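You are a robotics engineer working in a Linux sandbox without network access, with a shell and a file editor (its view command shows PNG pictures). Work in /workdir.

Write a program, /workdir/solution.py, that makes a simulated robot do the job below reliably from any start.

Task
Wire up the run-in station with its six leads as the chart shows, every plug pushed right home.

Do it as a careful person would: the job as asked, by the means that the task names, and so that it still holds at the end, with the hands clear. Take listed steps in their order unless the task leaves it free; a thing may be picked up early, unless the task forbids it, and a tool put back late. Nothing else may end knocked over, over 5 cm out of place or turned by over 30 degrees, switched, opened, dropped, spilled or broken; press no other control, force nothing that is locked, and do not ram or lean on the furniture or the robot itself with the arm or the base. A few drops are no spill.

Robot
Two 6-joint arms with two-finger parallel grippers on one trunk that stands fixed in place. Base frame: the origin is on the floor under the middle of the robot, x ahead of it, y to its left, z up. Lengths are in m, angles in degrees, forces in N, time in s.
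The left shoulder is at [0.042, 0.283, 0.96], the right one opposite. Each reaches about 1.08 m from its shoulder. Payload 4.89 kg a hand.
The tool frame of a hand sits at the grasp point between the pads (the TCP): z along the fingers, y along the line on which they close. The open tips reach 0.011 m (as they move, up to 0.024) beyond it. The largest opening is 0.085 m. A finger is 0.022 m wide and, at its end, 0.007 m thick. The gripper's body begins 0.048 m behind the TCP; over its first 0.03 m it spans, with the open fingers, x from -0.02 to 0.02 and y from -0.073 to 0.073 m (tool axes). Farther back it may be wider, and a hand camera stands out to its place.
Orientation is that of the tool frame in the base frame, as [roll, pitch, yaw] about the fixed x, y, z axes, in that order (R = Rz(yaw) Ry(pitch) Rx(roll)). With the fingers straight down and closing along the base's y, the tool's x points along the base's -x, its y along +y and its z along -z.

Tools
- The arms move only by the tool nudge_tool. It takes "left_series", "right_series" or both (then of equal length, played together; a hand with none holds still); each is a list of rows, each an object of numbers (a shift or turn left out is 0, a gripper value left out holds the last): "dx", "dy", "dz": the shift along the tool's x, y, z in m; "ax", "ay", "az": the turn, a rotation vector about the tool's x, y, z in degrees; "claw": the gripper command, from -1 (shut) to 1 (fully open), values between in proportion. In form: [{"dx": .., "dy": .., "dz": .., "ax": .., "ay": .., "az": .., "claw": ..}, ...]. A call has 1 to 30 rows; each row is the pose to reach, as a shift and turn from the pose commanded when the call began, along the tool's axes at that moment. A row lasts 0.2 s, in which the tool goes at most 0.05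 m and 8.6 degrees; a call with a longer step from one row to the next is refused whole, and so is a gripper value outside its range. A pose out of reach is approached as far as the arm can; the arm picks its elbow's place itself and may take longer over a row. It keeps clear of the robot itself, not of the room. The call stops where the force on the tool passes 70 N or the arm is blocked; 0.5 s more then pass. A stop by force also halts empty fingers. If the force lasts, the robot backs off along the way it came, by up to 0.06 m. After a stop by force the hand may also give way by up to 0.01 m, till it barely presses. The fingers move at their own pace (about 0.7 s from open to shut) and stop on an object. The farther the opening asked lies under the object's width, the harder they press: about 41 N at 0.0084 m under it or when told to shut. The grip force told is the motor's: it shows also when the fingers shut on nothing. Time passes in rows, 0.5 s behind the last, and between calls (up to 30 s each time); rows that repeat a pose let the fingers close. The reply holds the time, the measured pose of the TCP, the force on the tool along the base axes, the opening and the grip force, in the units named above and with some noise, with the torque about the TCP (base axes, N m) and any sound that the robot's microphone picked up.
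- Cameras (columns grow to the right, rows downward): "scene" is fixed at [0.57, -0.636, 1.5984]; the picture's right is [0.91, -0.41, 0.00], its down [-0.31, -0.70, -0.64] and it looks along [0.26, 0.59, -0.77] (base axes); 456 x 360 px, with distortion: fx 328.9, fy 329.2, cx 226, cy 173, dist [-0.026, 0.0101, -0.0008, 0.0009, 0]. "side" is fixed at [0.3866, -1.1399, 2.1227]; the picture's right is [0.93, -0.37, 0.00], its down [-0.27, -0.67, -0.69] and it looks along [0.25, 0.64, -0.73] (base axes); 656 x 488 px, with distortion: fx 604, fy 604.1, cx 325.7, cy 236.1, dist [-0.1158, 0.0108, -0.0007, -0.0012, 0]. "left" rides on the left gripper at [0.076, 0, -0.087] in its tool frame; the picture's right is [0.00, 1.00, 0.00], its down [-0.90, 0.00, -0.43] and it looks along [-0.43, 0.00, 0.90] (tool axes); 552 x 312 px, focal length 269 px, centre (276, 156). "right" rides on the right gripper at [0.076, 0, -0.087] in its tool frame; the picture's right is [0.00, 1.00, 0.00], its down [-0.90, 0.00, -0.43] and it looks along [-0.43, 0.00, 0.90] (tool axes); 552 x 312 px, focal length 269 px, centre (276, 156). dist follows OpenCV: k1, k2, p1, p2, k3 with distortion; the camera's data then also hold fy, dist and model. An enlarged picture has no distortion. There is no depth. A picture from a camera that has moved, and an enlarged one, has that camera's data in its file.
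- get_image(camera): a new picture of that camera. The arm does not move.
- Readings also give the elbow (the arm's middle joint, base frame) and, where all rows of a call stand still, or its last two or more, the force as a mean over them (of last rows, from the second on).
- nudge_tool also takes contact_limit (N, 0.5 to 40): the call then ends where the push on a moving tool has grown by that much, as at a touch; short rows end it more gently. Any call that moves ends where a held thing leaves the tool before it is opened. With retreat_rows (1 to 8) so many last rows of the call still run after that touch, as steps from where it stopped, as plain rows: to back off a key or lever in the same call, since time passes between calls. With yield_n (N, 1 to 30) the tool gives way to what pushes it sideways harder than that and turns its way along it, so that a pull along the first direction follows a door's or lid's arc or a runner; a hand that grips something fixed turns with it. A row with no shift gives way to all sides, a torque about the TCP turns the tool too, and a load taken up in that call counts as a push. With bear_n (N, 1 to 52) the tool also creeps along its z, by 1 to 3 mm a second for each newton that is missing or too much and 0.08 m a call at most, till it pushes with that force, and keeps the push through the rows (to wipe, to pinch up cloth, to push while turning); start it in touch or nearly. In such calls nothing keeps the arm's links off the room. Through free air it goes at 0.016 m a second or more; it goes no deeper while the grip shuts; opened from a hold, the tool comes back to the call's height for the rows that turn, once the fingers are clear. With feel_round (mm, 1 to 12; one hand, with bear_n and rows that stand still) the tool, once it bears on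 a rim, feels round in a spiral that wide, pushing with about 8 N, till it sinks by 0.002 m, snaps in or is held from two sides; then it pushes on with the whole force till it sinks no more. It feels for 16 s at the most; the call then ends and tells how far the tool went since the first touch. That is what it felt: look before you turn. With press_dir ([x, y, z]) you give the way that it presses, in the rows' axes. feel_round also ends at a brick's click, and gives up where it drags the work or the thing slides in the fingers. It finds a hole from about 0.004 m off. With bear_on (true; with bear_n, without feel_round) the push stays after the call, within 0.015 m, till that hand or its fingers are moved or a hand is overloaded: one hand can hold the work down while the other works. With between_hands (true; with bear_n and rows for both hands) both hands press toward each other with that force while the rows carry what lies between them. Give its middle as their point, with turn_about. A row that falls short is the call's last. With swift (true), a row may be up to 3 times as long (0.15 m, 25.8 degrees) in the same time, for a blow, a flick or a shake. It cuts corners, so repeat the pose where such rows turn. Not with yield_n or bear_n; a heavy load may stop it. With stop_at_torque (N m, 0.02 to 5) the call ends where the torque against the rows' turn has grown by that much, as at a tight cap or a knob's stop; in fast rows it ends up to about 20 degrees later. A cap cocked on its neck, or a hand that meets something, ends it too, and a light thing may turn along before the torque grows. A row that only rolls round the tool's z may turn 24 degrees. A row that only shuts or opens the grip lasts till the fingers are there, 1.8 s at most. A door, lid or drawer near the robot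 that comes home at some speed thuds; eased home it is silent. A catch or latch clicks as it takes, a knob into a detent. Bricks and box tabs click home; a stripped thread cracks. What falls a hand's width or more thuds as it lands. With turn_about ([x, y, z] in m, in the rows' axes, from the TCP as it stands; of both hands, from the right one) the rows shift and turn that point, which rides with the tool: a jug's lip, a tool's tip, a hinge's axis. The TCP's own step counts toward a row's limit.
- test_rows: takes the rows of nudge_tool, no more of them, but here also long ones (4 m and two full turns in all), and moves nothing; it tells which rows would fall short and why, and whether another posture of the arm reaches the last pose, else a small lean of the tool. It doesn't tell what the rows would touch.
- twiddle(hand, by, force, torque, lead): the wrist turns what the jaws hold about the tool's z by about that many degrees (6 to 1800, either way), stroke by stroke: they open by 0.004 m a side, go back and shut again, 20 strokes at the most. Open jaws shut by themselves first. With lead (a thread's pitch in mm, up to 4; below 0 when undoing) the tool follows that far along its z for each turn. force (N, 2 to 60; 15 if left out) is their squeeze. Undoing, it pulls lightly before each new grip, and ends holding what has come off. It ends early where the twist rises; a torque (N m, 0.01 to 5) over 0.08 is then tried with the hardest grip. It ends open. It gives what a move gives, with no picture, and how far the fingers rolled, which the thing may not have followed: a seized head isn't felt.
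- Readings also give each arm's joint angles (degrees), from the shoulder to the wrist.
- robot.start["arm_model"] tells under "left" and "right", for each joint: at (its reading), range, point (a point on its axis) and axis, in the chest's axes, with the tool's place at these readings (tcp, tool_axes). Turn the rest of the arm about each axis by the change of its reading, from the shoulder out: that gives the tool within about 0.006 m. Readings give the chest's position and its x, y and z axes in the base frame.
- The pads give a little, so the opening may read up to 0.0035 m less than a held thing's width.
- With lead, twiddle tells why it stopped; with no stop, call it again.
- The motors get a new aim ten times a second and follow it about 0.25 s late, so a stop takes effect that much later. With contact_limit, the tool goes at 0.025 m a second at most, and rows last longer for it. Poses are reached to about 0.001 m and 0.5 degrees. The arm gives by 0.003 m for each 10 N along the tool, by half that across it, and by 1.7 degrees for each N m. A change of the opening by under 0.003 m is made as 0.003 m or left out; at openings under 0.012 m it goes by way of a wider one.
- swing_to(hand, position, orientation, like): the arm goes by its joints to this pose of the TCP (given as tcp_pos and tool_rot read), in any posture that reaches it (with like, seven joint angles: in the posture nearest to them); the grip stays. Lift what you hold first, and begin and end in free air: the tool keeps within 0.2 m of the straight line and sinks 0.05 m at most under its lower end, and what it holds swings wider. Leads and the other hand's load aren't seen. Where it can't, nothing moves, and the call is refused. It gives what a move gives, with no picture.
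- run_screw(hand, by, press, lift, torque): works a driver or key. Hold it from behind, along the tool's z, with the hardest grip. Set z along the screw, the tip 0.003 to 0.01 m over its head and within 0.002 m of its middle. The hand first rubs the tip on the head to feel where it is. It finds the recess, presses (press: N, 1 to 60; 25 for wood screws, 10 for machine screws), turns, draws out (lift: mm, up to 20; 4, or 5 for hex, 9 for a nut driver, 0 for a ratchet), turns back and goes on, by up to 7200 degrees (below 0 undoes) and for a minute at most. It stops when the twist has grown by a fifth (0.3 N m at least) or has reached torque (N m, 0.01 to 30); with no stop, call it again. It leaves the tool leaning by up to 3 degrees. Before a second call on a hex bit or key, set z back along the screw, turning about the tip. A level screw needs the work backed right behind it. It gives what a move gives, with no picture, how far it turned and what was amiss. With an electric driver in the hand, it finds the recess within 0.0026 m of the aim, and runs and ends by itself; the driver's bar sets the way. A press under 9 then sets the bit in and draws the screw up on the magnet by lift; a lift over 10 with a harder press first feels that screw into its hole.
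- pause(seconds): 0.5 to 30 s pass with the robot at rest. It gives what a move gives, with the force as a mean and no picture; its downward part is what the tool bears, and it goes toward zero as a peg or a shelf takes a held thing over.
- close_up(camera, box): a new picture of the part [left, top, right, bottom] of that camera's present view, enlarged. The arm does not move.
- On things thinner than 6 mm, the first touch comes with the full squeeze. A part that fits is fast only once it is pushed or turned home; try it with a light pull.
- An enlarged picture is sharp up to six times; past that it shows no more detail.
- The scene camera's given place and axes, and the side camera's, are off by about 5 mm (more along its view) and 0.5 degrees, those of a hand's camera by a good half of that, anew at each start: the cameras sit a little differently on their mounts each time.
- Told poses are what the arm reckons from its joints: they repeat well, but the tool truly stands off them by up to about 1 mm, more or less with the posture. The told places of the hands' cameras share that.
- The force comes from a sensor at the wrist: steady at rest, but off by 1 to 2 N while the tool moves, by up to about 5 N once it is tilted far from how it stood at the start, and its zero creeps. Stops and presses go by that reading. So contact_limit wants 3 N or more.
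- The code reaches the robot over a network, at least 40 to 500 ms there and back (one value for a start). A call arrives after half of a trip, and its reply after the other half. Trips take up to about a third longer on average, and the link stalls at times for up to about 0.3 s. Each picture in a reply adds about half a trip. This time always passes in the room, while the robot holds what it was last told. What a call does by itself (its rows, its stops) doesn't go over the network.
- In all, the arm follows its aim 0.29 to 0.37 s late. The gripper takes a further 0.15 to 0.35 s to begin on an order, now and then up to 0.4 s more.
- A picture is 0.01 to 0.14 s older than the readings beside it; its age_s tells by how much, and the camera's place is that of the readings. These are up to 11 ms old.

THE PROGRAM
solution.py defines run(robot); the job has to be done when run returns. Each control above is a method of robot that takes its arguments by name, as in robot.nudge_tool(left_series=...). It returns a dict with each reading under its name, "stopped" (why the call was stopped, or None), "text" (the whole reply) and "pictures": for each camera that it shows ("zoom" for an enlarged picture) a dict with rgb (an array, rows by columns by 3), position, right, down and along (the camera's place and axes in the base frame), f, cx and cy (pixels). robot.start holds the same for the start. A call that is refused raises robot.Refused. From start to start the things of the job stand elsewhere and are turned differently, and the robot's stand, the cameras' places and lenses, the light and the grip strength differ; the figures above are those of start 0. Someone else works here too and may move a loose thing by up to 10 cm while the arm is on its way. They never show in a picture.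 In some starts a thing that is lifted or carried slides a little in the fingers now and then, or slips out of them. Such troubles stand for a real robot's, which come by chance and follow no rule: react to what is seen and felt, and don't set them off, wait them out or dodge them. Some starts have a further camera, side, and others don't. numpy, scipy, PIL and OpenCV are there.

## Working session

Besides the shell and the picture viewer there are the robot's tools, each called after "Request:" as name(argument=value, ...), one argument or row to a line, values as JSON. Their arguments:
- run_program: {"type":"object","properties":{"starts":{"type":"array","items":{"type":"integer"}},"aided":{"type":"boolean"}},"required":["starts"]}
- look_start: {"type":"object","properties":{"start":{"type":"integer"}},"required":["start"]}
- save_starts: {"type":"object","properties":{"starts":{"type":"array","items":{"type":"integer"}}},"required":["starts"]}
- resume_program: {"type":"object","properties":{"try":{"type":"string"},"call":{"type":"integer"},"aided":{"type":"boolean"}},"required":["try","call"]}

Start 0 reads:
clock: 0.0
left_tcp_pos: [0.6508, 0.2065, 1.075]
left_tool_rot: [180.0, 0.0, 180.0]
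left_ft_force: [0.0, 0.0, 0.0]
left_ft_torque: [0.0, 0.0, 0.0]
left_finger_gap: 0.0851
left_gripper_force: 0.0
left_joint angles: [7.5, 17.1, 0.0, 80.1, 97.2, 90.0, 7.5]
left_elbow: [0.1832, 0.397, 1.366]
right_tcp_pos: [0.5092, -0.2338, 1.111]
right_tool_rot: [-180.0, 0.0, 180.0]
right_ft_force: [0.0, 0.0, 0.0]
right_ft_torque: [0.0, 0.0, 0.0]
right_finger_gap: 0.0851
right_gripper_force: 0.1
right_joint angles: [6.5, -3.2, 0.0, 97.7, 94.6, 90.0, 6.5]
right_elbow: [0.0361, -0.416, 1.3842]
chest position: [-0.0, -0.0, 0.96]
chest axes: [[1.0, 0.0, 0.0], [0.0, 1.0, 0.0], [0.0, 0.0, 1.0]]
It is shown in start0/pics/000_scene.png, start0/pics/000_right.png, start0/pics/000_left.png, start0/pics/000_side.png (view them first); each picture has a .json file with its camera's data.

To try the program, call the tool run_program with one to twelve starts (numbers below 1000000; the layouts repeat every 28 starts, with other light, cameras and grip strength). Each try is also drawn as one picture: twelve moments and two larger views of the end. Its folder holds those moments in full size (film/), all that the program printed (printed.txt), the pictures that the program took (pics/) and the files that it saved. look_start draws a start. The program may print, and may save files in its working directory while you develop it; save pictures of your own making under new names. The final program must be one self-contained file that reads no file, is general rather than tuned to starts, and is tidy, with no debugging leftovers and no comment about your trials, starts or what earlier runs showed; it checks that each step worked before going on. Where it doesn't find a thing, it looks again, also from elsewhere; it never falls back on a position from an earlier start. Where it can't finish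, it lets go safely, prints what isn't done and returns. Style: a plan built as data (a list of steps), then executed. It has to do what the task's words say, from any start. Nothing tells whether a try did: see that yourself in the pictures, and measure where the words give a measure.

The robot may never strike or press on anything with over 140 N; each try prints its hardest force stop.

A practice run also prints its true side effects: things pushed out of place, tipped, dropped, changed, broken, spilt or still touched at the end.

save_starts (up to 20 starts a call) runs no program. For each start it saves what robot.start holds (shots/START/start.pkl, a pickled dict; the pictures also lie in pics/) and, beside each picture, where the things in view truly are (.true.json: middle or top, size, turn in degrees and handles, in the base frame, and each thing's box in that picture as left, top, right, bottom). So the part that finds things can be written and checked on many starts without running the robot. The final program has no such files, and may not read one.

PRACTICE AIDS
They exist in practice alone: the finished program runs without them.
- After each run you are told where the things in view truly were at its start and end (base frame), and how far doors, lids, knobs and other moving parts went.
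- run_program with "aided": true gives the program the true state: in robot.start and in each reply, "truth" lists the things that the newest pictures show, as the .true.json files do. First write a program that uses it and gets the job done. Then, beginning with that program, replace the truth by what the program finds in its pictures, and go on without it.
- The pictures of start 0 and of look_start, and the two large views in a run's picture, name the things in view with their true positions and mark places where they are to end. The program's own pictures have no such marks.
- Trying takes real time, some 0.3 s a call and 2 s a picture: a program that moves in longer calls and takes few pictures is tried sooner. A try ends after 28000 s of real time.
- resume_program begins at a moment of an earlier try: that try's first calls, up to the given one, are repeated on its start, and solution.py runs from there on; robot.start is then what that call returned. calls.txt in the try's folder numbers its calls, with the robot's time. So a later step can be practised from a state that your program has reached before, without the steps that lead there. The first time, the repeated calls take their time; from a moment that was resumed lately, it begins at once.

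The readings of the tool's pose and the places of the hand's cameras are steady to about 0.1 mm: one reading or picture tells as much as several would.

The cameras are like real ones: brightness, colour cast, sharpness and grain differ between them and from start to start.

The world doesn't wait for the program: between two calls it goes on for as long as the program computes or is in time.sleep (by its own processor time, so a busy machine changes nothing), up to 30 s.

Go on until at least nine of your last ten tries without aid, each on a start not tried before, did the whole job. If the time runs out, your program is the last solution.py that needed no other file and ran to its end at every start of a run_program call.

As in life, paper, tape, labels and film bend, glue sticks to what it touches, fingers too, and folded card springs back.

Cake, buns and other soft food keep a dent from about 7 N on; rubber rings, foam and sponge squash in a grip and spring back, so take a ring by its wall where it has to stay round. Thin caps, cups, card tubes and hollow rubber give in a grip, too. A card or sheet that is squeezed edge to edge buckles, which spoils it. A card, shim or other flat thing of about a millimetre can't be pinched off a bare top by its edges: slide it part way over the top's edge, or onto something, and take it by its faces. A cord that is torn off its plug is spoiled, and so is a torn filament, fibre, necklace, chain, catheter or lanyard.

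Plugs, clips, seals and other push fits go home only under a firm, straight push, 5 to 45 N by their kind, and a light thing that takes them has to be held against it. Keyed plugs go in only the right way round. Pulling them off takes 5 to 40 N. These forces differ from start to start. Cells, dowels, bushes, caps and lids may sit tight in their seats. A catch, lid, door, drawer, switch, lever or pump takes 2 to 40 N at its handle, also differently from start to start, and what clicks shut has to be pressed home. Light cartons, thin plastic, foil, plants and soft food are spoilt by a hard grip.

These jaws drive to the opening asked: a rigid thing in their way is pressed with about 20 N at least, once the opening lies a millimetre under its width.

```bash
cd /workdir; ls -laR . | head -50; cat start0/pics/*.json; nproc; free -g; python3 -V
```

```text
.:
total 16
drwxr-xr-x  4 agent agent 4096 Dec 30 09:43 .
drwxr-xr-x 22 root  root  4096 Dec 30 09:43 ..
drwxr-xr-x  2 agent agent 4096 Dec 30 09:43 pics
drwxr-xr-x  3 agent agent 4096 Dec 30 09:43 start0

./pics:
total 8
drwxr-xr-x 2 agent agent 4096 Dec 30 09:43 .
drwxr-xr-x 4 agent agent 4096 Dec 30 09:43 ..

./start0:
total 12
drwxr-xr-x 3 agent agent 4096 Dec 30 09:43 .
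drwxr-xr-x 4 agent agent 4096 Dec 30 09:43 ..
drwxr-xr-x 2 agent agent 4096 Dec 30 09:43 pics

./start0/pics:
total 1356
drwxr-xr-x 2 agent agent   4096 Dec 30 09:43 .
drwxr-xr-x 3 agent agent   4096 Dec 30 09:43 ..
-rw-r--r-- 1 agent agent    193 Jan  1  1970 000_left.json
-rw-r--r-- 1 agent agent 282037 Jan  1  1970 000_left.png
-rw-r--r-- 1 agent agent    194 Jan  1  1970 000_right.json
-rw-r--r-- 1 agent agent 265578 Jan  1  1970 000_right.png
-rw-r--r-- 1 agent agent    272 Jan  1  1970 000_scene.json
-rw-r--r-- 1 agent agent 286838 Jan  1  1970 000_scene.png
-rw-r--r-- 1 agent agent    277 Jan  1  1970 000_side.json
-rw-r--r-- 1 agent agent 524154 Jan  1  1970 000_side.png
{"position": [0.5747, 0.2062, 1.1616], "right": [0.0009, 1.0, 0.0021], "down": [0.902, -0.0018, 0.4317], "along": [0.4317, 0.0015, -0.902], "f": 268.8, "cx": 276.0, "cy": 156.0, "age_s": 0.034}{"position": [0.4333, -0.2335, 1.1972], "right": [0.0011, 1.0, 0.0026], "down": [0.902, -0.0021, 0.4317], "along": [0.4317, 0.0019, -0.902], "f": 268.8, "cx": 276.0, "cy": 156.0, "age_s": 0.031}{"position": [0.57, -0.636, 1.5984], "right": [0.9137, -0.4064, 0.0], "down": [-0.312, -0.7013, -0.641], "along": [0.2605, 0.5856, -0.7676], "f": 328.9, "cx": 226.0, "cy": 173.0, "fy": 329.2, "dist": [-0.026, 0.0101, -0.0008, 0.0009, 0], "model": "radial", "age_s": 0.087}{"position": [0.3866, -1.1399, 2.1227], "right": [0.929, -0.3702, 0.0], "down": [-0.269, -0.6749, -0.6871], "along": [0.2544, 0.6383, -0.7266], "f": 604.0, "cx": 325.7, "cy": 236.1, "fy": 604.1, "dist": [-0.1158, 0.0108, -0.0007, -0.0012, 0], "model": "radial", "age_s": 0.085}2
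               total        used        free      shared  buff/cache   available
Mem:               3           0           3           0           0           3
Swap:              0           0           0
Python 3.13.15
```

View /workdir/start0/pics/000_scene.png

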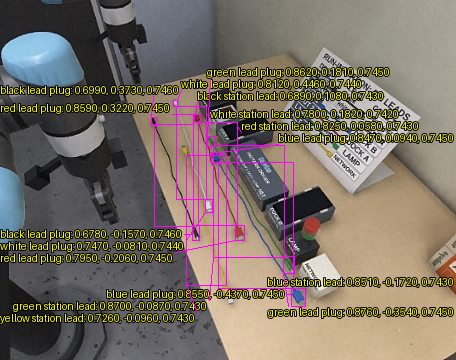

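View /workdir/start0/pics/000_side.png

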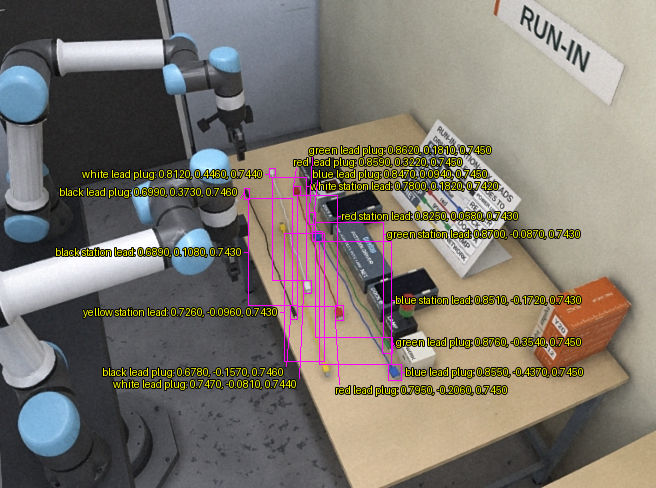

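View /workdir/start0/pics/000_left.png

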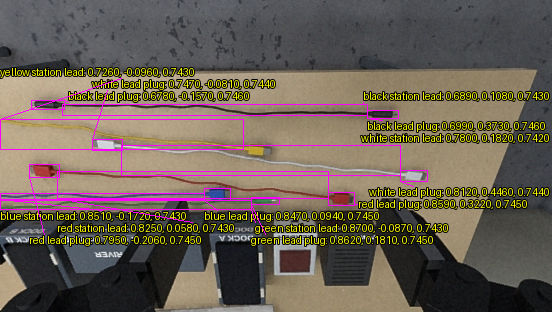

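View /workdir/start0/pics/000_right.png

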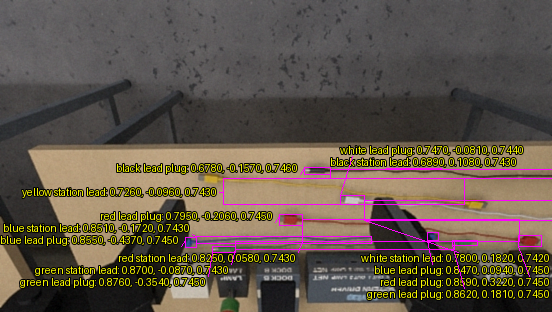

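Request:
save_starts(
  starts=[0,1,2,3,4,5,6,7,8,9,10,11,12,13],
)

```text
shots/0: start.pkl, pics/000_scene.true.json, pics/000_right.true.json, pics/000_left.true.json, pics/000_side.true.json
shots/1: start.pkl, pics/000_scene.true.json, pics/000_right.true.json, pics/000_left.true.json, pics/000_side.true.json
shots/2: start.pkl, pics/000_scene.true.json, pics/000_right.true.json, pics/000_left.true.json, pics/000_side.true.json
shots/3: start.pkl, pics/000_scene.true.json, pics/000_right.true.json, pics/000_left.true.json, pics/000_side.true.json
shots/4: start.pkl, pics/000_scene.true.json, pics/000_right.true.json, pics/000_left.true.json, pics/000_side.true.json
shots/5: start.pkl, pics/000_scene.true.json, pics/000_right.true.json, pics/000_left.true.json, pics/000_side.true.json
shots/6: start.pkl, pics/000_scene.true.json, pics/000_right.true.json, pics/000_left.true.json, pics/000_side.true.json
shots/7: start.pkl, pics/000_scene.true.json, pics/000_right.true.json, pics/000_left.true.json, pics/000_side.true.json
shots/8: start.pkl, pics/000_scene.true.json, pics/000_right.true.json, pics/000_left.true.json, pics/000_side.true.json
shots/9: start.pkl, pics/000_scene.true.json, pics/000_right.true.json, pics/000_left.true.json, pics/000_side.true.json
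shots/10: start.pkl, pics/000_scene.true.json, pics/000_right.true.json, pics/000_left.true.json, pics/000_side.true.json
shots/11: start.pkl, pics/000_scene.true.json, pics/000_right.true.json, pics/000_left.true.json, pics/000_side.true.json
shots/12: start.pkl, pics/000_scene.true.json, pics/000_right.true.json, pics/000_left.true.json, pics/000_side.true.json
shots/13: start.pkl, pics/000_scene.true.json, pics/000_right.true.json, pics/000_left.true.json, pics/000_side.true.json
```

```bash
cd /workdir; ls -la shots/0 shots/0/pics; cat shots/0/pics/000_side.true.json; echo; python3 -c "
import pickle
d=pickle.load(open('shots/0/start.pkl','rb'))
for k,v in d.items():
    if k=='pictures':
        for c,p in v.items(): print(c,{a:(b if a!='rgb' else b.shape) for a,b in p.items()})
    else: print(k,':',v)
"
```

```text
shots/0:
total 2448
drwxr-xr-x  3 agent agent    4096 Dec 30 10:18 .
drwxr-xr-x 16 agent agent    4096 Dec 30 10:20 ..
drwxr-xr-x  2 agent agent    4096 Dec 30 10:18 pics
-rw-r--r--  1 agent agent 2491430 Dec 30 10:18 start.pkl

shots/0/pics:
total 1364
drwxr-xr-x 2 agent agent   4096 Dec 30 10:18 .
drwxr-xr-x 3 agent agent   4096 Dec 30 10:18 ..
-rw-r--r-- 1 agent agent    193 Jan  1  1970 000_left.json
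-rw-r--r-- 1 agent agent 281639 Jan  1  1970 000_left.png
-rw-r--r-- 1 agent agent   3009 Jan  1  1970 000_left.true.json
-rw-r--r-- 1 agent agent    194 Jan  1  1970 000_right.json
-rw-r--r-- 1 agent agent 262886 Jan  1  1970 000_right.png
-rw-r--r-- 1 agent agent   3022 Jan  1  1970 000_right.true.json
-rw-r--r-- 1 agent agent    272 Jan  1  1970 000_scene.json
-rw-r--r-- 1 agent agent 276462 Jan  1  1970 000_scene.png
-rw-r--r-- 1 agent agent   3080 Jan  1  1970 000_scene.true.json
-rw-r--r-- 1 agent agent    277 Jan  1  1970 000_side.json
-rw-r--r-- 1 agent agent 525738 Jan  1  1970 000_side.png
-rw-r--r-- 1 agent agent   3080 Jan  1  1970 000_side.true.json
{"time_s": 0.0, "things": [{"name": "black station lead", "centre": [0.689, 0.108, 0.743], "corners": [[0.698, 0.35, 0.746], [0.679, -0.134, 0.746], [0.679, -0.134, 0.746], [0.698, 0.35, 0.746]], "top_z": 0.746, "box": [248, 198, 292, 305]}, {"name": "black lead plug", "centre": [0.699, 0.373, 0.746], "size": [0.012, 0.012, 0.05], "yaw": -2.0, "tilt": 90, "foot_top_z": [0.739, 0.753], "box": [244, 188, 249, 199]}, {"name": "black lead plug", "centre": [0.678, -0.157, 0.746], "size": [0.012, 0.012, 0.05], "yaw": 178.0, "tilt": 90, "foot_top_z": [0.739, 0.753], "box": [290, 305, 297, 319]}, {"name": "white station lead", "centre": [0.78, 0.182, 0.742], "corners": [[0.809, 0.424, 0.744], [0.75, -0.06, 0.744], [0.75, -0.06, 0.744], [0.809, 0.424, 0.744]], "top_z": 0.745, "box": [272, 177, 306, 280]}, {"name": "white lead plug", "centre": [0.812, 0.446, 0.744], "size": [0.016, 0.009, 0.047], "yaw": -7.0, "tilt": 90, "foot_top_z": [0.74, 0.749], "box": [269, 168, 275, 177]}, {"name": "white lead plug", "centre": [0.747, -0.081, 0.744], "size": [0.016, 0.009, 0.047], "yaw": 173.0, "tilt": 90, "foot_top_z": [0.74, 0.749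], "box": [303, 280, 311, 293]}, {"name": "blue station lead", "centre": [0.851, -0.172, 0.743], "corners": [[0.847, 0.072, 0.745], [0.847, 0.072, 0.745], [0.855, -0.416, 0.745], [0.855, -0.416, 0.745]], "top_z": 0.746, "box": [319, 241, 391, 364]}, {"name": "blue lead plug", "centre": [0.847, 0.094, 0.745], "size": [0.021, 0.011, 0.047], "yaw": 1.0, "tilt": 90, "foot_top_z": [0.74, 0.751], "box": [312, 231, 322, 241]}, {"name": "blue lead plug", "centre": [0.855, -0.437, 0.745], "size": [0.021, 0.011, 0.047], "yaw": -179.0, "tilt": 90, "foot_top_z": [0.74, 0.751], "box": [388, 364, 401, 380]}, {"name": "red station lead", "centre": [0.825, 0.058, 0.743], "corners": [[0.856, 0.3, 0.745], [0.798, -0.184, 0.745], [0.798, -0.184, 0.745], [0.856, 0.3, 0.745]], "top_z": 0.746, "box": [297, 195, 337, 306]}, {"name": "red lead plug", "centre": [0.859, 0.322, 0.745], "size": [0.021, 0.011, 0.047], "yaw": -7.0, "tilt": 90, "foot_top_z": [0.74, 0.751], "box": [293, 186, 300, 195]}, {"name": "red lead plug", "centre": [0.795, -0.206, 0.745], "size": [0.021, 0.011, 0.047], "yaw": 173.0, "tilt": 90, "foot_top_z": [0.74, 0.751], "box": [335, 305, 343, 320]}, {"name": "green station lead", "centre": [0.87, -0.087, 0.743], "corners": [[0.863, 0.157, 0.745], [0.863, 0.157, 0.745], [0.875, -0.33, 0.745], [0.875, -0.33, 0.745]], "top_z": 0.746, "box": [315, 222, 383, 337]}, {"name": "green lead plug", "centre": [0.862, 0.181, 0.745], "size": [0.011, 0.011, 0.052], "yaw": 1.0, "tilt": 90, "foot_top_z": [0.739, 0.752], "box": [309, 212, 315, 224]}, {"name": "green lead plug", "centre": [0.876, -0.354, 0.745], "size": [0.011, 0.011, 0.052], "yaw": -179.0, "tilt": 90, "foot_top_z": [0.739, 0.752], "box": [382, 337, 392, 353]}, {"name": "yellow station lead", "centre": [0.726, -0.096, 0.743], "corners":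 [[0.756, 0.149, 0.746], [0.696, -0.34, 0.746], [0.696, -0.34, 0.746], [0.756, 0.149, 0.746]], "top_z": 0.747, "box": [284, 233, 324, 361]}]}
stopped : None
text : clock: 0.0
left_tcp_pos: [0.6508, 0.2065, 1.075]
left_tool_rot: [180.0, 0.0, 180.0]
left_ft_force: [0.0, 0.0, 0.0]
left_ft_torque: [0.0, 0.0, 0.0]
left_finger_gap: 0.0851
left_gripper_force: 0.0
left_joint angles: [7.5, 17.1, 0.0, 80.1, 97.2, 90.0, 7.5]
left_elbow: [0.1832, 0.397, 1.366]
right_tcp_pos: [0.5092, -0.2338, 1.111]
right_tool_rot: [-180.0, 0.0, 180.0]
right_ft_force: [0.0, 0.0, 0.0]
right_ft_torque: [0.0, 0.0, 0.0]
right_finger_gap: 0.0851
right_gripper_force: 0.1
right_joint angles: [6.5, -3.2, 0.0, 97.7, 94.6, 90.0, 6.5]
right_elbow: [0.0361, -0.416, 1.3842]
chest position: [-0.0, -0.0, 0.96]
chest axes: [[1.0, 0.0, 0.0], [0.0, 1.0, 0.0], [0.0, 0.0, 1.0]]
clock : 0.0
left_tcp_pos : [0.6508, 0.2065, 1.075]
left_tool_rot : [180.0, 0.0, 180.0]
left_ft_force : [0.0, 0.0, 0.0]
left_ft_torque : [0.0, 0.0, 0.0]
left_finger_gap : 0.0851
left_gripper_force : 0.0
left_joint angles : [7.5, 17.1, 0.0, 80.1, 97.2, 90.0, 7.5]
left_elbow : [0.1832, 0.397, 1.366]
right_tcp_pos : [0.5092, -0.2338, 1.111]
right_tool_rot : [-180.0, 0.0, 180.0]
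right_ft_force : [0.0, 0.0, 0.0]
right_ft_torque : [0.0, 0.0, 0.0]
right_finger_gap : 0.0851
right_gripper_force : 0.1
right_joint angles : [6.5, -3.2, 0.0, 97.7, 94.6, 90.0, 6.5]
right_elbow : [0.0361, -0.416, 1.3842]
chest position : [-0.0, -0.0, 0.96]
chest axes : [[1.0, 0.0, 0.0], [0.0, 1.0, 0.0], [0.0, 0.0, 1.0]]
scene {'position': array([ 0.57  , -0.636 ,  1.5984]), 'right': array([ 0.9137, -0.4064,  0.    ]), 'down': array([-0.312 , -0.7013, -0.641 ]), 'along': array([ 0.2605,  0.5856, -0.7676]), 'f': 328.9, 'cx': 226.0, 'cy': 173.0, 'fy': 329.2, 'dist': array([-0.026 ,  0.0101, -0.0008,  0.0009,  0.    ]), 'model': 'radial', 'age_s': 0.087, 'rgb': (360, 456, 3)}
right {'position': array([ 0.4333, -0.2335,  1.1972]), 'right': array([0.0011, 1.    , 0.0026]), 'down': array([ 0.902 , -0.0021,  0.4317]), 'along': array([ 0.4317,  0.0019, -0.902 ]), 'f': 268.8, 'cx': 276.0, 'cy': 156.0, 'age_s': 0.031, 'rgb': (312, 552, 3)}
left {'position': array([0.5747, 0.2062, 1.1616]), 'right': array([9.0e-04, 1.0e+00, 2.1e-03]), 'down': array([ 0.902 , -0.0018,  0.4317]), 'along': array([ 0.4317,  0.0015, -0.902 ]), 'f': 268.8, 'cx': 276.0, 'cy': 156.0, 'age_s': 0.034, 'rgb': (312, 552, 3)}
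side {'position': array([ 0.3866, -1.1399,  2.1227]), 'right': array([ 0.929 , -0.3702,  0.    ]), 'down': array([-0.269 , -0.6749, -0.6871]), 'along': array([ 0.2544,  0.6383, -0.7266]), 'f': 604.0, 'cx': 325.7, 'cy': 236.1, 'fy': 604.1, 'dist': array([-0.1158,  0.0108, -0.0007, -0.0012,  0.    ]), 'model': 'radial', 'age_s': 0.085, 'rgb': (488, 656, 3)}
arm_model : {'left': {'at': [7.53, 17.09, 0.0, 80.12, 97.2, 90.0, 7.51], 'range': [[-170.0, 170.0], [-95.0, 112.0], [0.0, 0.0], [2.0, 164.0], [-66.0, 273.0], [-170.0, 170.0], [-175.0, 175.0]], 'point': [[0.06, 0.42, 0.0], [0.0419, 0.2832, 0.0], [0.0419, 0.2832, 0.0], [0.1829, 0.3967, 0.4062], [0.5685, 0.3457, 0.357], [0.5518, 0.2198, 0.357], [0.651, 0.2067, 0.257]], 'axis': [[0.0, 0.0, -1.0], [0.1311, 0.9914, 0.0], [0.0, 0.0, 0.0], [0.1311, 0.9914, 0.0], [-0.1311, -0.9914, 0.0], [0.9914, -0.1311, -0.0002], [0.0002, -0.0001, 1.0]], 'slides': [False, False, False, False, False, False, False], 'tcp': [0.6509, 0.2067, 0.1149], 'tool_axes': [[-1.0, 0.0004, 0.0002], [0.0004, 1.0, 0.0001], [-0.0002, 0.0001, -1.0]]}, 'right': {'at': [6.48, -3.15, 0.0, 97.72, 94.55, 89.96, 6.5], 'range': [[-170.0, 170.0], [-95.0, 112.0], [0.0, 0.0], [2.0, 164.0], [-66.0, 273.0], [-170.0, 170.0], [-175.0, 175.0]], 'point': [[0.06, -0.42, 0.0], [0.0444, -0.2829, 0.0], [0.0444, -0.2829, 0.0], [0.036, -0.4157, 0.4244], [0.4243, -0.3716, 0.3931], [0.4099, -0.2454, 0.3931], [0.5092, -0.234, 0.2931]], 'axis': [[0.0, 0.0, 1.0], [-0.1129, 0.9936, 0.0], [0.0, 0.0, 0.0], [-0.1129, 0.9936, 0.0], [0.1129, -0.9936, 0.0], [-0.9936, -0.1129, 0.0003], [-0.0003, 0.0007, -1.0]], 'slides': [False, False, False, False, False, False, False], 'tcp': [0.5092, -0.2339, 0.1511], 'tool_axes': [[-1.0, 0.0003, 0.0003], [0.0003, 1.0, 0.0007], [-0.0003, 0.0007, -1.0]]}}
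```

Request:
save_starts(
  starts=[14,15,16,17,18,19,20,21,22,23,24,25,26,27],
)

```text
shots/14: start.pkl, pics/000_scene.true.json, pics/000_right.true.json, pics/000_left.true.json, pics/000_side.true.json
shots/15: start.pkl, pics/000_scene.true.json, pics/000_right.true.json, pics/000_left.true.json, pics/000_side.true.json
shots/16: start.pkl, pics/000_scene.true.json, pics/000_right.true.json, pics/000_left.true.json, pics/000_side.true.json
shots/17: start.pkl, pics/000_scene.true.json, pics/000_right.true.json, pics/000_left.true.json, pics/000_side.true.json
shots/18: start.pkl, pics/000_scene.true.json, pics/000_right.true.json, pics/000_left.true.json, pics/000_side.true.json
shots/19: start.pkl, pics/000_scene.true.json, pics/000_right.true.json, pics/000_left.true.json, pics/000_side.true.json
shots/20: start.pkl, pics/000_scene.true.json, pics/000_right.true.json, pics/000_left.true.json, pics/000_side.true.json
shots/21: start.pkl, pics/000_scene.true.json, pics/000_right.true.json, pics/000_left.true.json, pics/000_side.true.json
shots/22: start.pkl, pics/000_scene.true.json, pics/000_right.true.json, pics/000_left.true.json, pics/000_side.true.json
shots/23: start.pkl, pics/000_scene.true.json, pics/000_right.true.json, pics/000_left.true.json, pics/000_side.true.json
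shots/24: start.pkl, pics/000_scene.true.json, pics/000_right.true.json, pics/000_left.true.json, pics/000_side.true.json
shots/25: start.pkl, pics/000_scene.true.json, pics/000_right.true.json, pics/000_left.true.json, pics/000_side.true.json
shots/26: start.pkl, pics/000_scene.true.json, pics/000_right.true.json, pics/000_left.true.json, pics/000_side.true.json
shots/27: start.pkl, pics/000_scene.true.json, pics/000_right.true.json, pics/000_left.true.json, pics/000_side.true.json
```

```bash
cd /workdir; mkdir -p view; python3 -c "
from PIL import Image
for s in [0]:
  for c in ['scene','side','left','right']:
    im=Image.open(f'shots/{s}/pics/000_{c}.png'); im=im.resize((im.width*2,im.height*2),Image.LANCZOS); im.save(f'view/{s}_{c}.png')
ims=[Image.open(f'shots/{s}/pics/000_side.png').crop((200,60,656,440)) for s in range(28)]
for k in range(3):
    W=Image.new('RGB',(456*4,380*3))
    for i,im in enumerate(ims[k*12:k*12+12]): W.paste(im,(456*(i%4),380*(i//4)))
    W.save(f'view/sides{k}.png')
"
```

```text
(no output)
```

View /workdir/view/0_side.png

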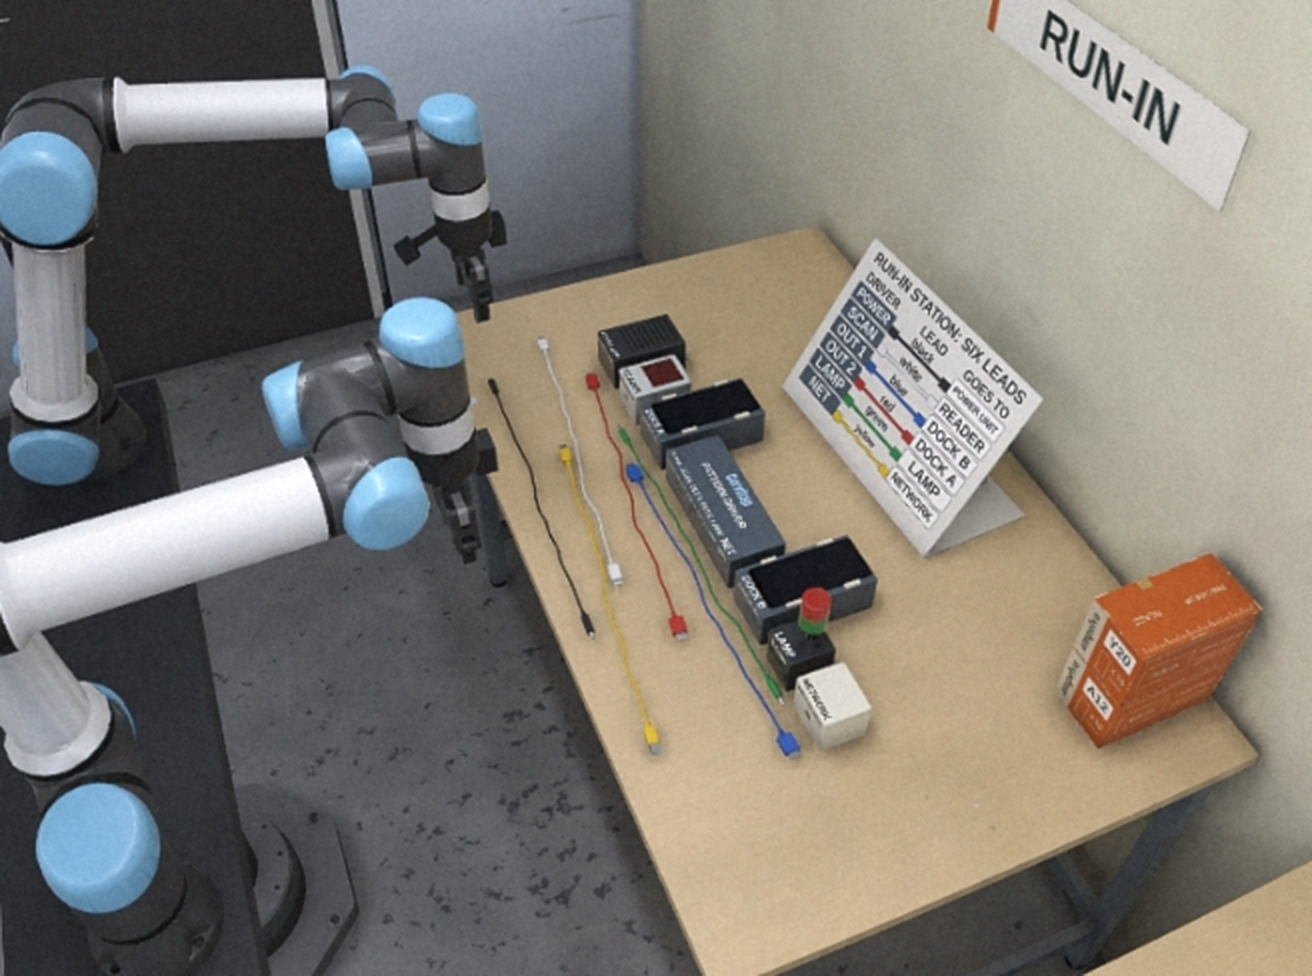

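View /workdir/view/sides0.png

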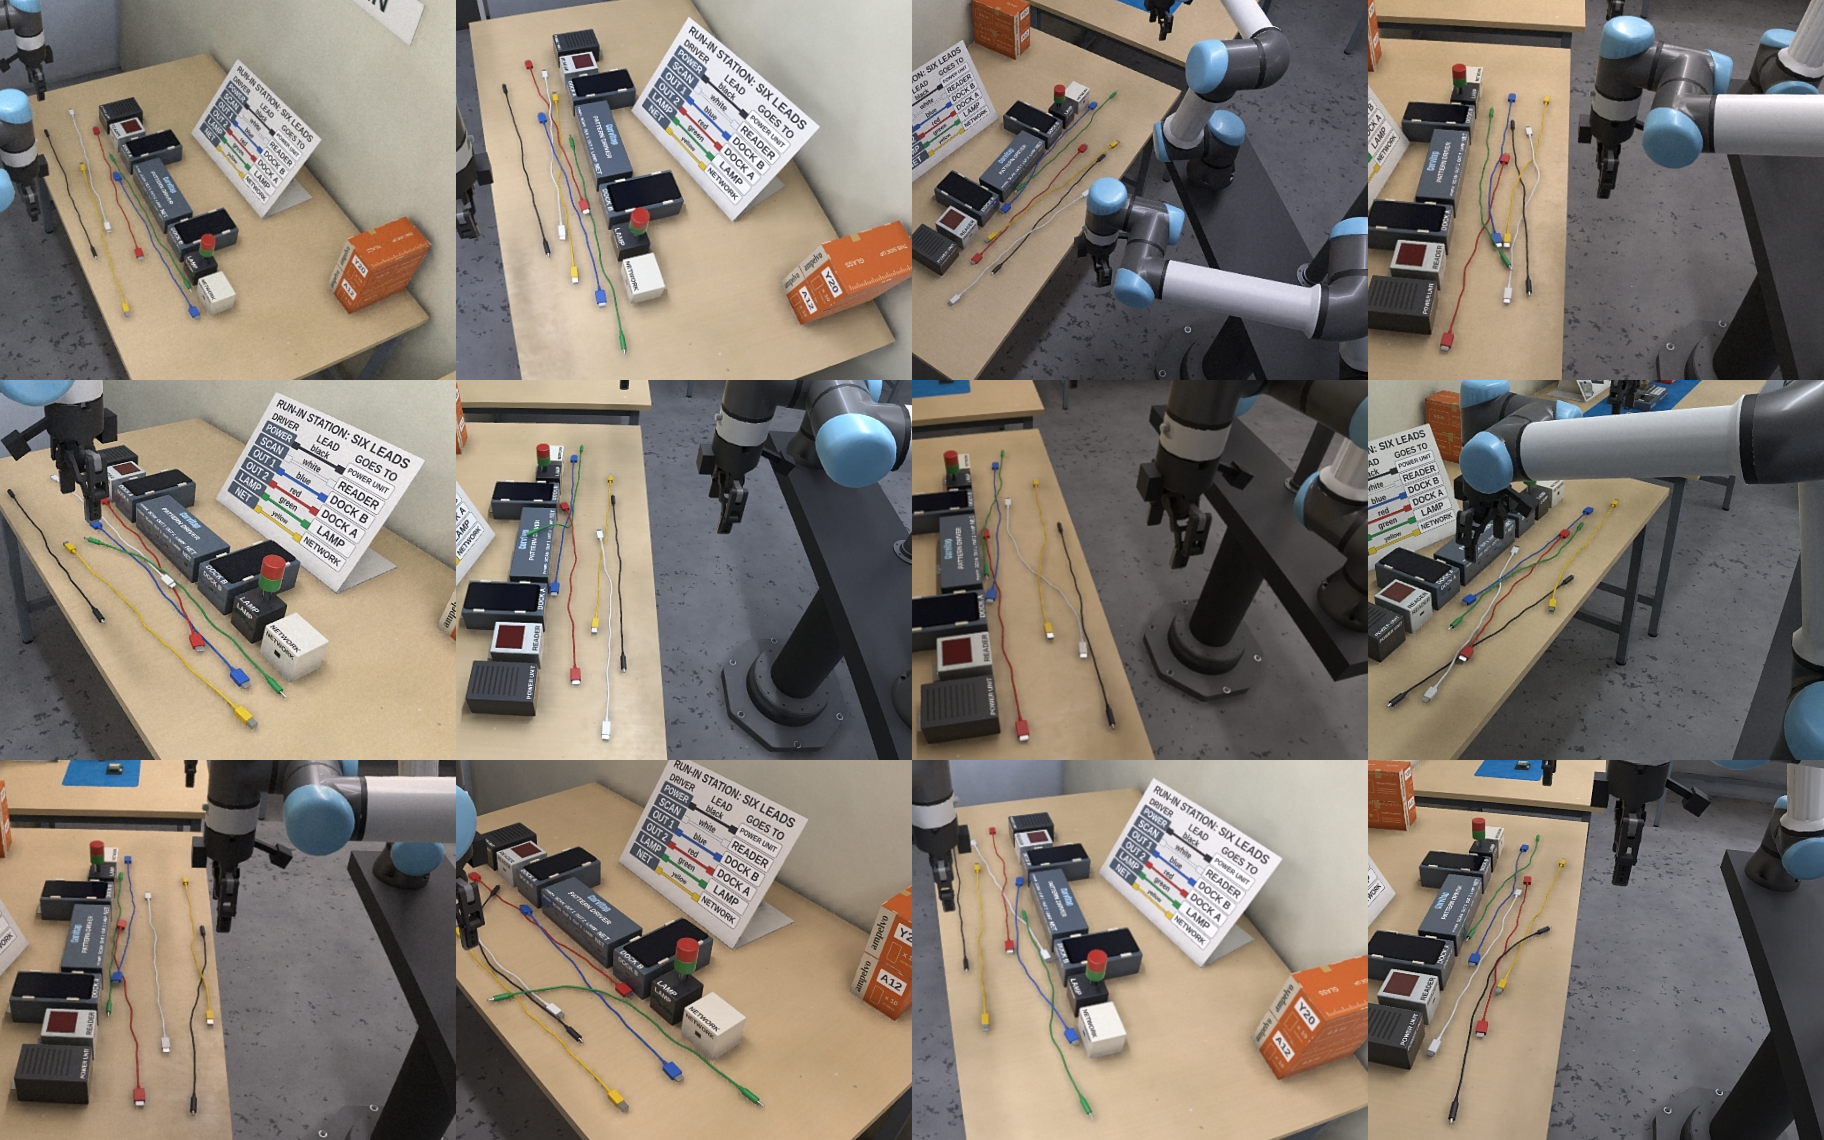

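View /workdir/view/sides1.png

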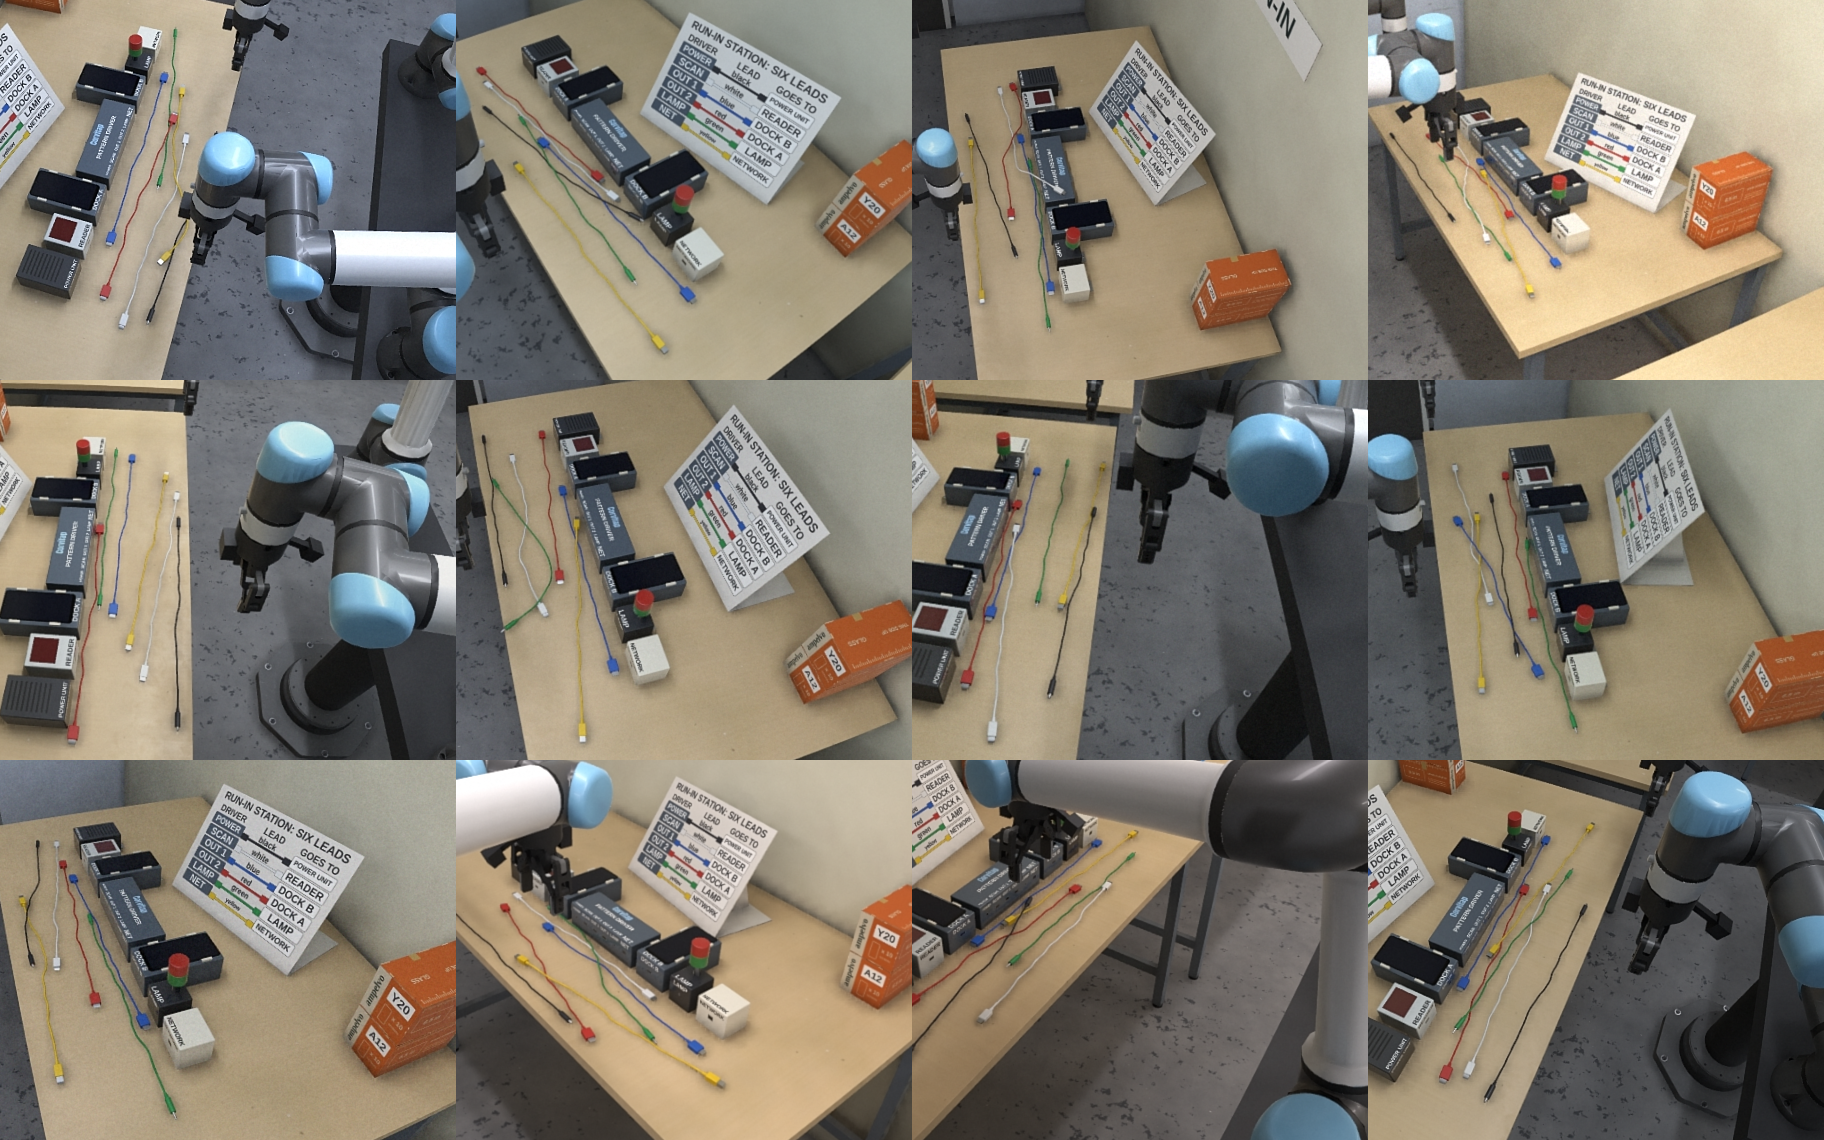

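```bash
cd /workdir; python3 -c "
import json,pickle,numpy as np
for s in range(28):
    d=pickle.load(open(f'shots/{s}/start.pkl','rb'))
    print(s,list(d['pictures']),d['left_tcp_pos'],d['right_tcp_pos'],d['left_tool_rot'],d['chest position'], d['pictures']['left']['f'],d['pictures']['left']['rgb'].shape, d['pictures']['scene']['position'])
names={}
for s in range(28):
  for c in ['side','scene','left','right']:
    t=json.load(open(f'shots/{s}/pics/000_{c}.true.json'))
    for th in t['things']: names.setdefault(th['name'],set()).add(s)
for n in names: print(n,len(names[n]))
"
```

```text
0 ['scene', 'right', 'left', 'side'] [0.6508, 0.2065, 1.075] [0.5092, -0.2338, 1.111] [180.0, 0.0, 180.0] [-0.0, -0.0, 0.96] 268.8 (312, 552, 3) [ 0.57   -0.636   1.5984]
1 ['scene', 'right', 'left', 'side'] [0.5371, 0.3518, 1.0742] [0.5728, -0.2235, 1.0359] [-179.9, 0.1, -179.9] [-0.0, -0.0001, 0.9601] 268.8 (312, 552, 3) [ 0.4657 -0.0224  1.8277]
2 ['scene', 'right', 'left', 'side'] [0.559, -0.0412, 1.0418] [0.1527, -0.7952, 1.0844] [180.0, 0.0, 180.0] [0.0001, 0.0002, 0.9599] 268.8 (312, 552, 3) [0.723  0.1357 1.7101]
3 ['scene', 'right', 'left', 'side'] [0.5424, 0.142, 1.0278] [0.5126, -0.3285, 1.0657] [-180.0, 0.0, -180.0] [-0.0002, 0.0001, 0.9599] 268.8 (312, 552, 3) [0.2688 0.681  1.2206]
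4 ['scene', 'right', 'left', 'side'] [0.5448, 0.1318, 1.0343] [0.5877, -0.2736, 1.031] [180.0, 0.0, -180.0] [0.0001, -0.0001, 0.9599] 268.8 (312, 552, 3) [0.4444 0.0913 1.8093]
5 ['scene', 'right', 'left', 'side'] [0.5224, 0.204, 1.0996] [0.6727, -0.3045, 1.0882] [180.0, 0.0, 180.0] [0.0, -0.0001, 0.9601] 268.8 (312, 552, 3) [0.5152 0.1422 1.9443]
6 ['scene', 'right', 'left', 'side'] [0.5745, 0.4387, 1.0865] [0.568, -0.1979, 1.0671] [-179.9, -0.1, 180.0] [0.0, -0.0001, 0.9601] 268.8 (312, 552, 3) [0.3749 0.1697 1.833 ]
7 ['scene', 'right', 'left', 'side'] [0.6602, 0.3058, 1.0204] [0.647, -0.3039, 1.0907] [180.0, 0.0, 180.0] [-0.0001, 0.0001, 0.96] 268.8 (312, 552, 3) [0.4597 0.1653 1.9013]
8 ['scene', 'right', 'left', 'side'] [0.6255, 0.1977, 1.0885] [0.6524, -0.4738, 1.04] [-180.0, 0.0, -180.0] [0.0, 0.0002, 0.9601] 268.8 (312, 552, 3) [ 0.4687 -0.1059  1.8461]
9 ['scene', 'right', 'left', 'side'] [0.594, 0.3094, 1.0205] [0.5667, -0.188, 1.0368] [-180.0, 0.0, -180.0] [-0.0, 0.0002, 0.9599] 268.8 (312, 552, 3) [0.2239 0.765  1.1248]
10 ['scene', 'right', 'left', 'side'] [0.6107, 0.3638, 1.0271] [0.624, -0.1614, 1.0092] [-180.0, 0.0, 180.0] [-0.0001, 0.0001, 0.9599] 268.8 (312, 552, 3) [0.1265 0.3738 1.5588]
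11 ['scene', 'right', 'left', 'side'] [0.538, 0.1579, 1.1108] [0.6945, -0.3365, 1.0492] [-179.9, -0.1, -179.9] [0.0002, 0.0001, 0.96] 268.8 (312, 552, 3) [0.6281 0.0755 1.8996]
12 ['scene', 'right', 'left', 'side'] [0.5792, 0.3815, 1.0832] [0.5996, -0.1539, 1.0054] [-180.0, 0.0, 180.0] [0.0002, -0.0001, 0.9601] 268.8 (312, 552, 3) [0.5795 0.1786 1.9389]
13 ['scene', 'right', 'left', 'side'] [0.6053, 0.2331, 1.0056] [0.5255, -0.1953, 1.0447] [-180.0, 0.1, 179.9] [0.0001, -0.0, 0.9598] 268.8 (312, 552, 3) [0.3016 0.8651 1.088 ]
14 ['scene', 'right', 'left', 'side'] [0.5461, 0.1241, 1.061] [0.6358, -0.4439, 1.0591] [-180.0, 0.0, 179.9] [-0.0001, -0.0, 0.96] 268.8 (312, 552, 3) [0.4569 0.2725 1.6808]
15 ['scene', 'right', 'left', 'side'] [0.6777, 0.3451, 1.0105] [0.5987, -0.2612, 1.0834] [-180.0, 0.1, -180.0] [0.0, -0.0, 0.96] 268.8 (312, 552, 3) [ 0.5436 -0.0529  1.8606]
16 ['scene', 'right', 'left', 'side'] [0.5412, 0.1457, 1.0509] [0.6182, -0.3792, 1.038] [180.0, 0.0, -180.0] [-0.0, 0.0, 0.96] 268.8 (312, 552, 3) [ 0.3804 -0.933   1.1142]
17 ['scene', 'right', 'left', 'side'] [0.554, 0.0855, 1.0907] [0.6124, -0.3165, 1.0334] [-180.0, 0.0, -180.0] [0.0001, -0.0, 0.9599] 268.8 (312, 552, 3) [ 0.2378 -0.9356  1.1719]
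18 ['scene', 'right', 'left', 'side'] [0.5297, 0.1847, 1.0914] [0.6478, -0.3264, 1.0178] [-180.0, 0.0, 180.0] [-0.0002, 0.0, 0.96] 268.8 (312, 552, 3) [ 0.4863 -0.2859  1.8436]
19 ['scene', 'right', 'left', 'side'] [0.6584, 0.2755, 1.0484] [0.5781, -0.314, 1.0584] [-180.0, 0.1, 180.0] [-0.0, 0.0001, 0.9599] 268.8 (312, 552, 3) [ 0.3332 -0.9584  1.1145]
20 ['scene', 'right', 'left', 'side'] [0.5008, 0.2517, 1.0816] [0.552, -0.2308, 1.0062] [-180.0, 0.0, -180.0] [0.0002, 0.0001, 0.9601] 268.8 (312, 552, 3) [ 0.5223 -0.2691  1.8406]
21 ['scene', 'right', 'left', 'side'] [0.6078, 0.3846, 1.0404] [0.5483, -0.1175, 1.0835] [-180.0, 0.0, -180.0] [-0.0, 0.0001, 0.96] 268.8 (312, 552, 3) [0.2521 0.8181 1.1104]
22 ['scene', 'right', 'left', 'side'] [0.6183, 0.1766, 1.0565] [0.5184, -0.2132, 1.0831] [180.0, 0.0, 180.0] [-0.0, 0.0002, 0.96] 268.8 (312, 552, 3) [ 0.444  -0.1592  1.8621]
23 ['scene', 'right', 'left', 'side'] [0.4904, 0.4295, 1.0815] [0.5596, -0.034, 1.0133] [180.0, 0.1, -180.0] [-0.0, -0.0, 0.96] 268.8 (312, 552, 3) [0.3457 0.3015 2.1983]
24 ['scene', 'right', 'left', 'side'] [0.6319, 0.2751, 1.0248] [0.5359, -0.1649, 1.0715] [180.0, 0.0, -180.0] [-0.0, -0.0001, 0.96] 268.8 (312, 552, 3) [ 0.4973 -0.0757  1.8766]
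25 ['scene', 'right', 'left', 'side'] [0.6008, 0.2647, 1.0333] [0.6627, -0.194, 1.0085] [180.0, 0.0, 179.9] [-0.0001, -0.0001, 0.96] 268.8 (312, 552, 3) [0.6685 0.1823 1.8567]
26 ['scene', 'right', 'left', 'side'] [0.5177, 0.2142, 1.0798] [0.6157, -0.2351, 1.0498] [180.0, 0.0, -180.0] [-0.0, 0.0, 0.9599] 268.8 (312, 552, 3) [ 0.4753 -0.1189  1.8817]
27 ['scene', 'right', 'left', 'side'] [0.5786, 0.2944, 1.0616] [0.5429, -0.1389, 1.0065] [-179.8, 0.0, 179.9] [-0.0001, -0.0001, 0.9599] 268.8 (312, 552, 3) [ 0.5485 -0.1348  1.8434]
black station lead 28
black lead plug 28
white station lead 28
white lead plug 28
blue station lead 28
blue lead plug 28
red station lead 28
red lead plug 28
green station lead 28
green lead plug 28
yellow station lead 28
```

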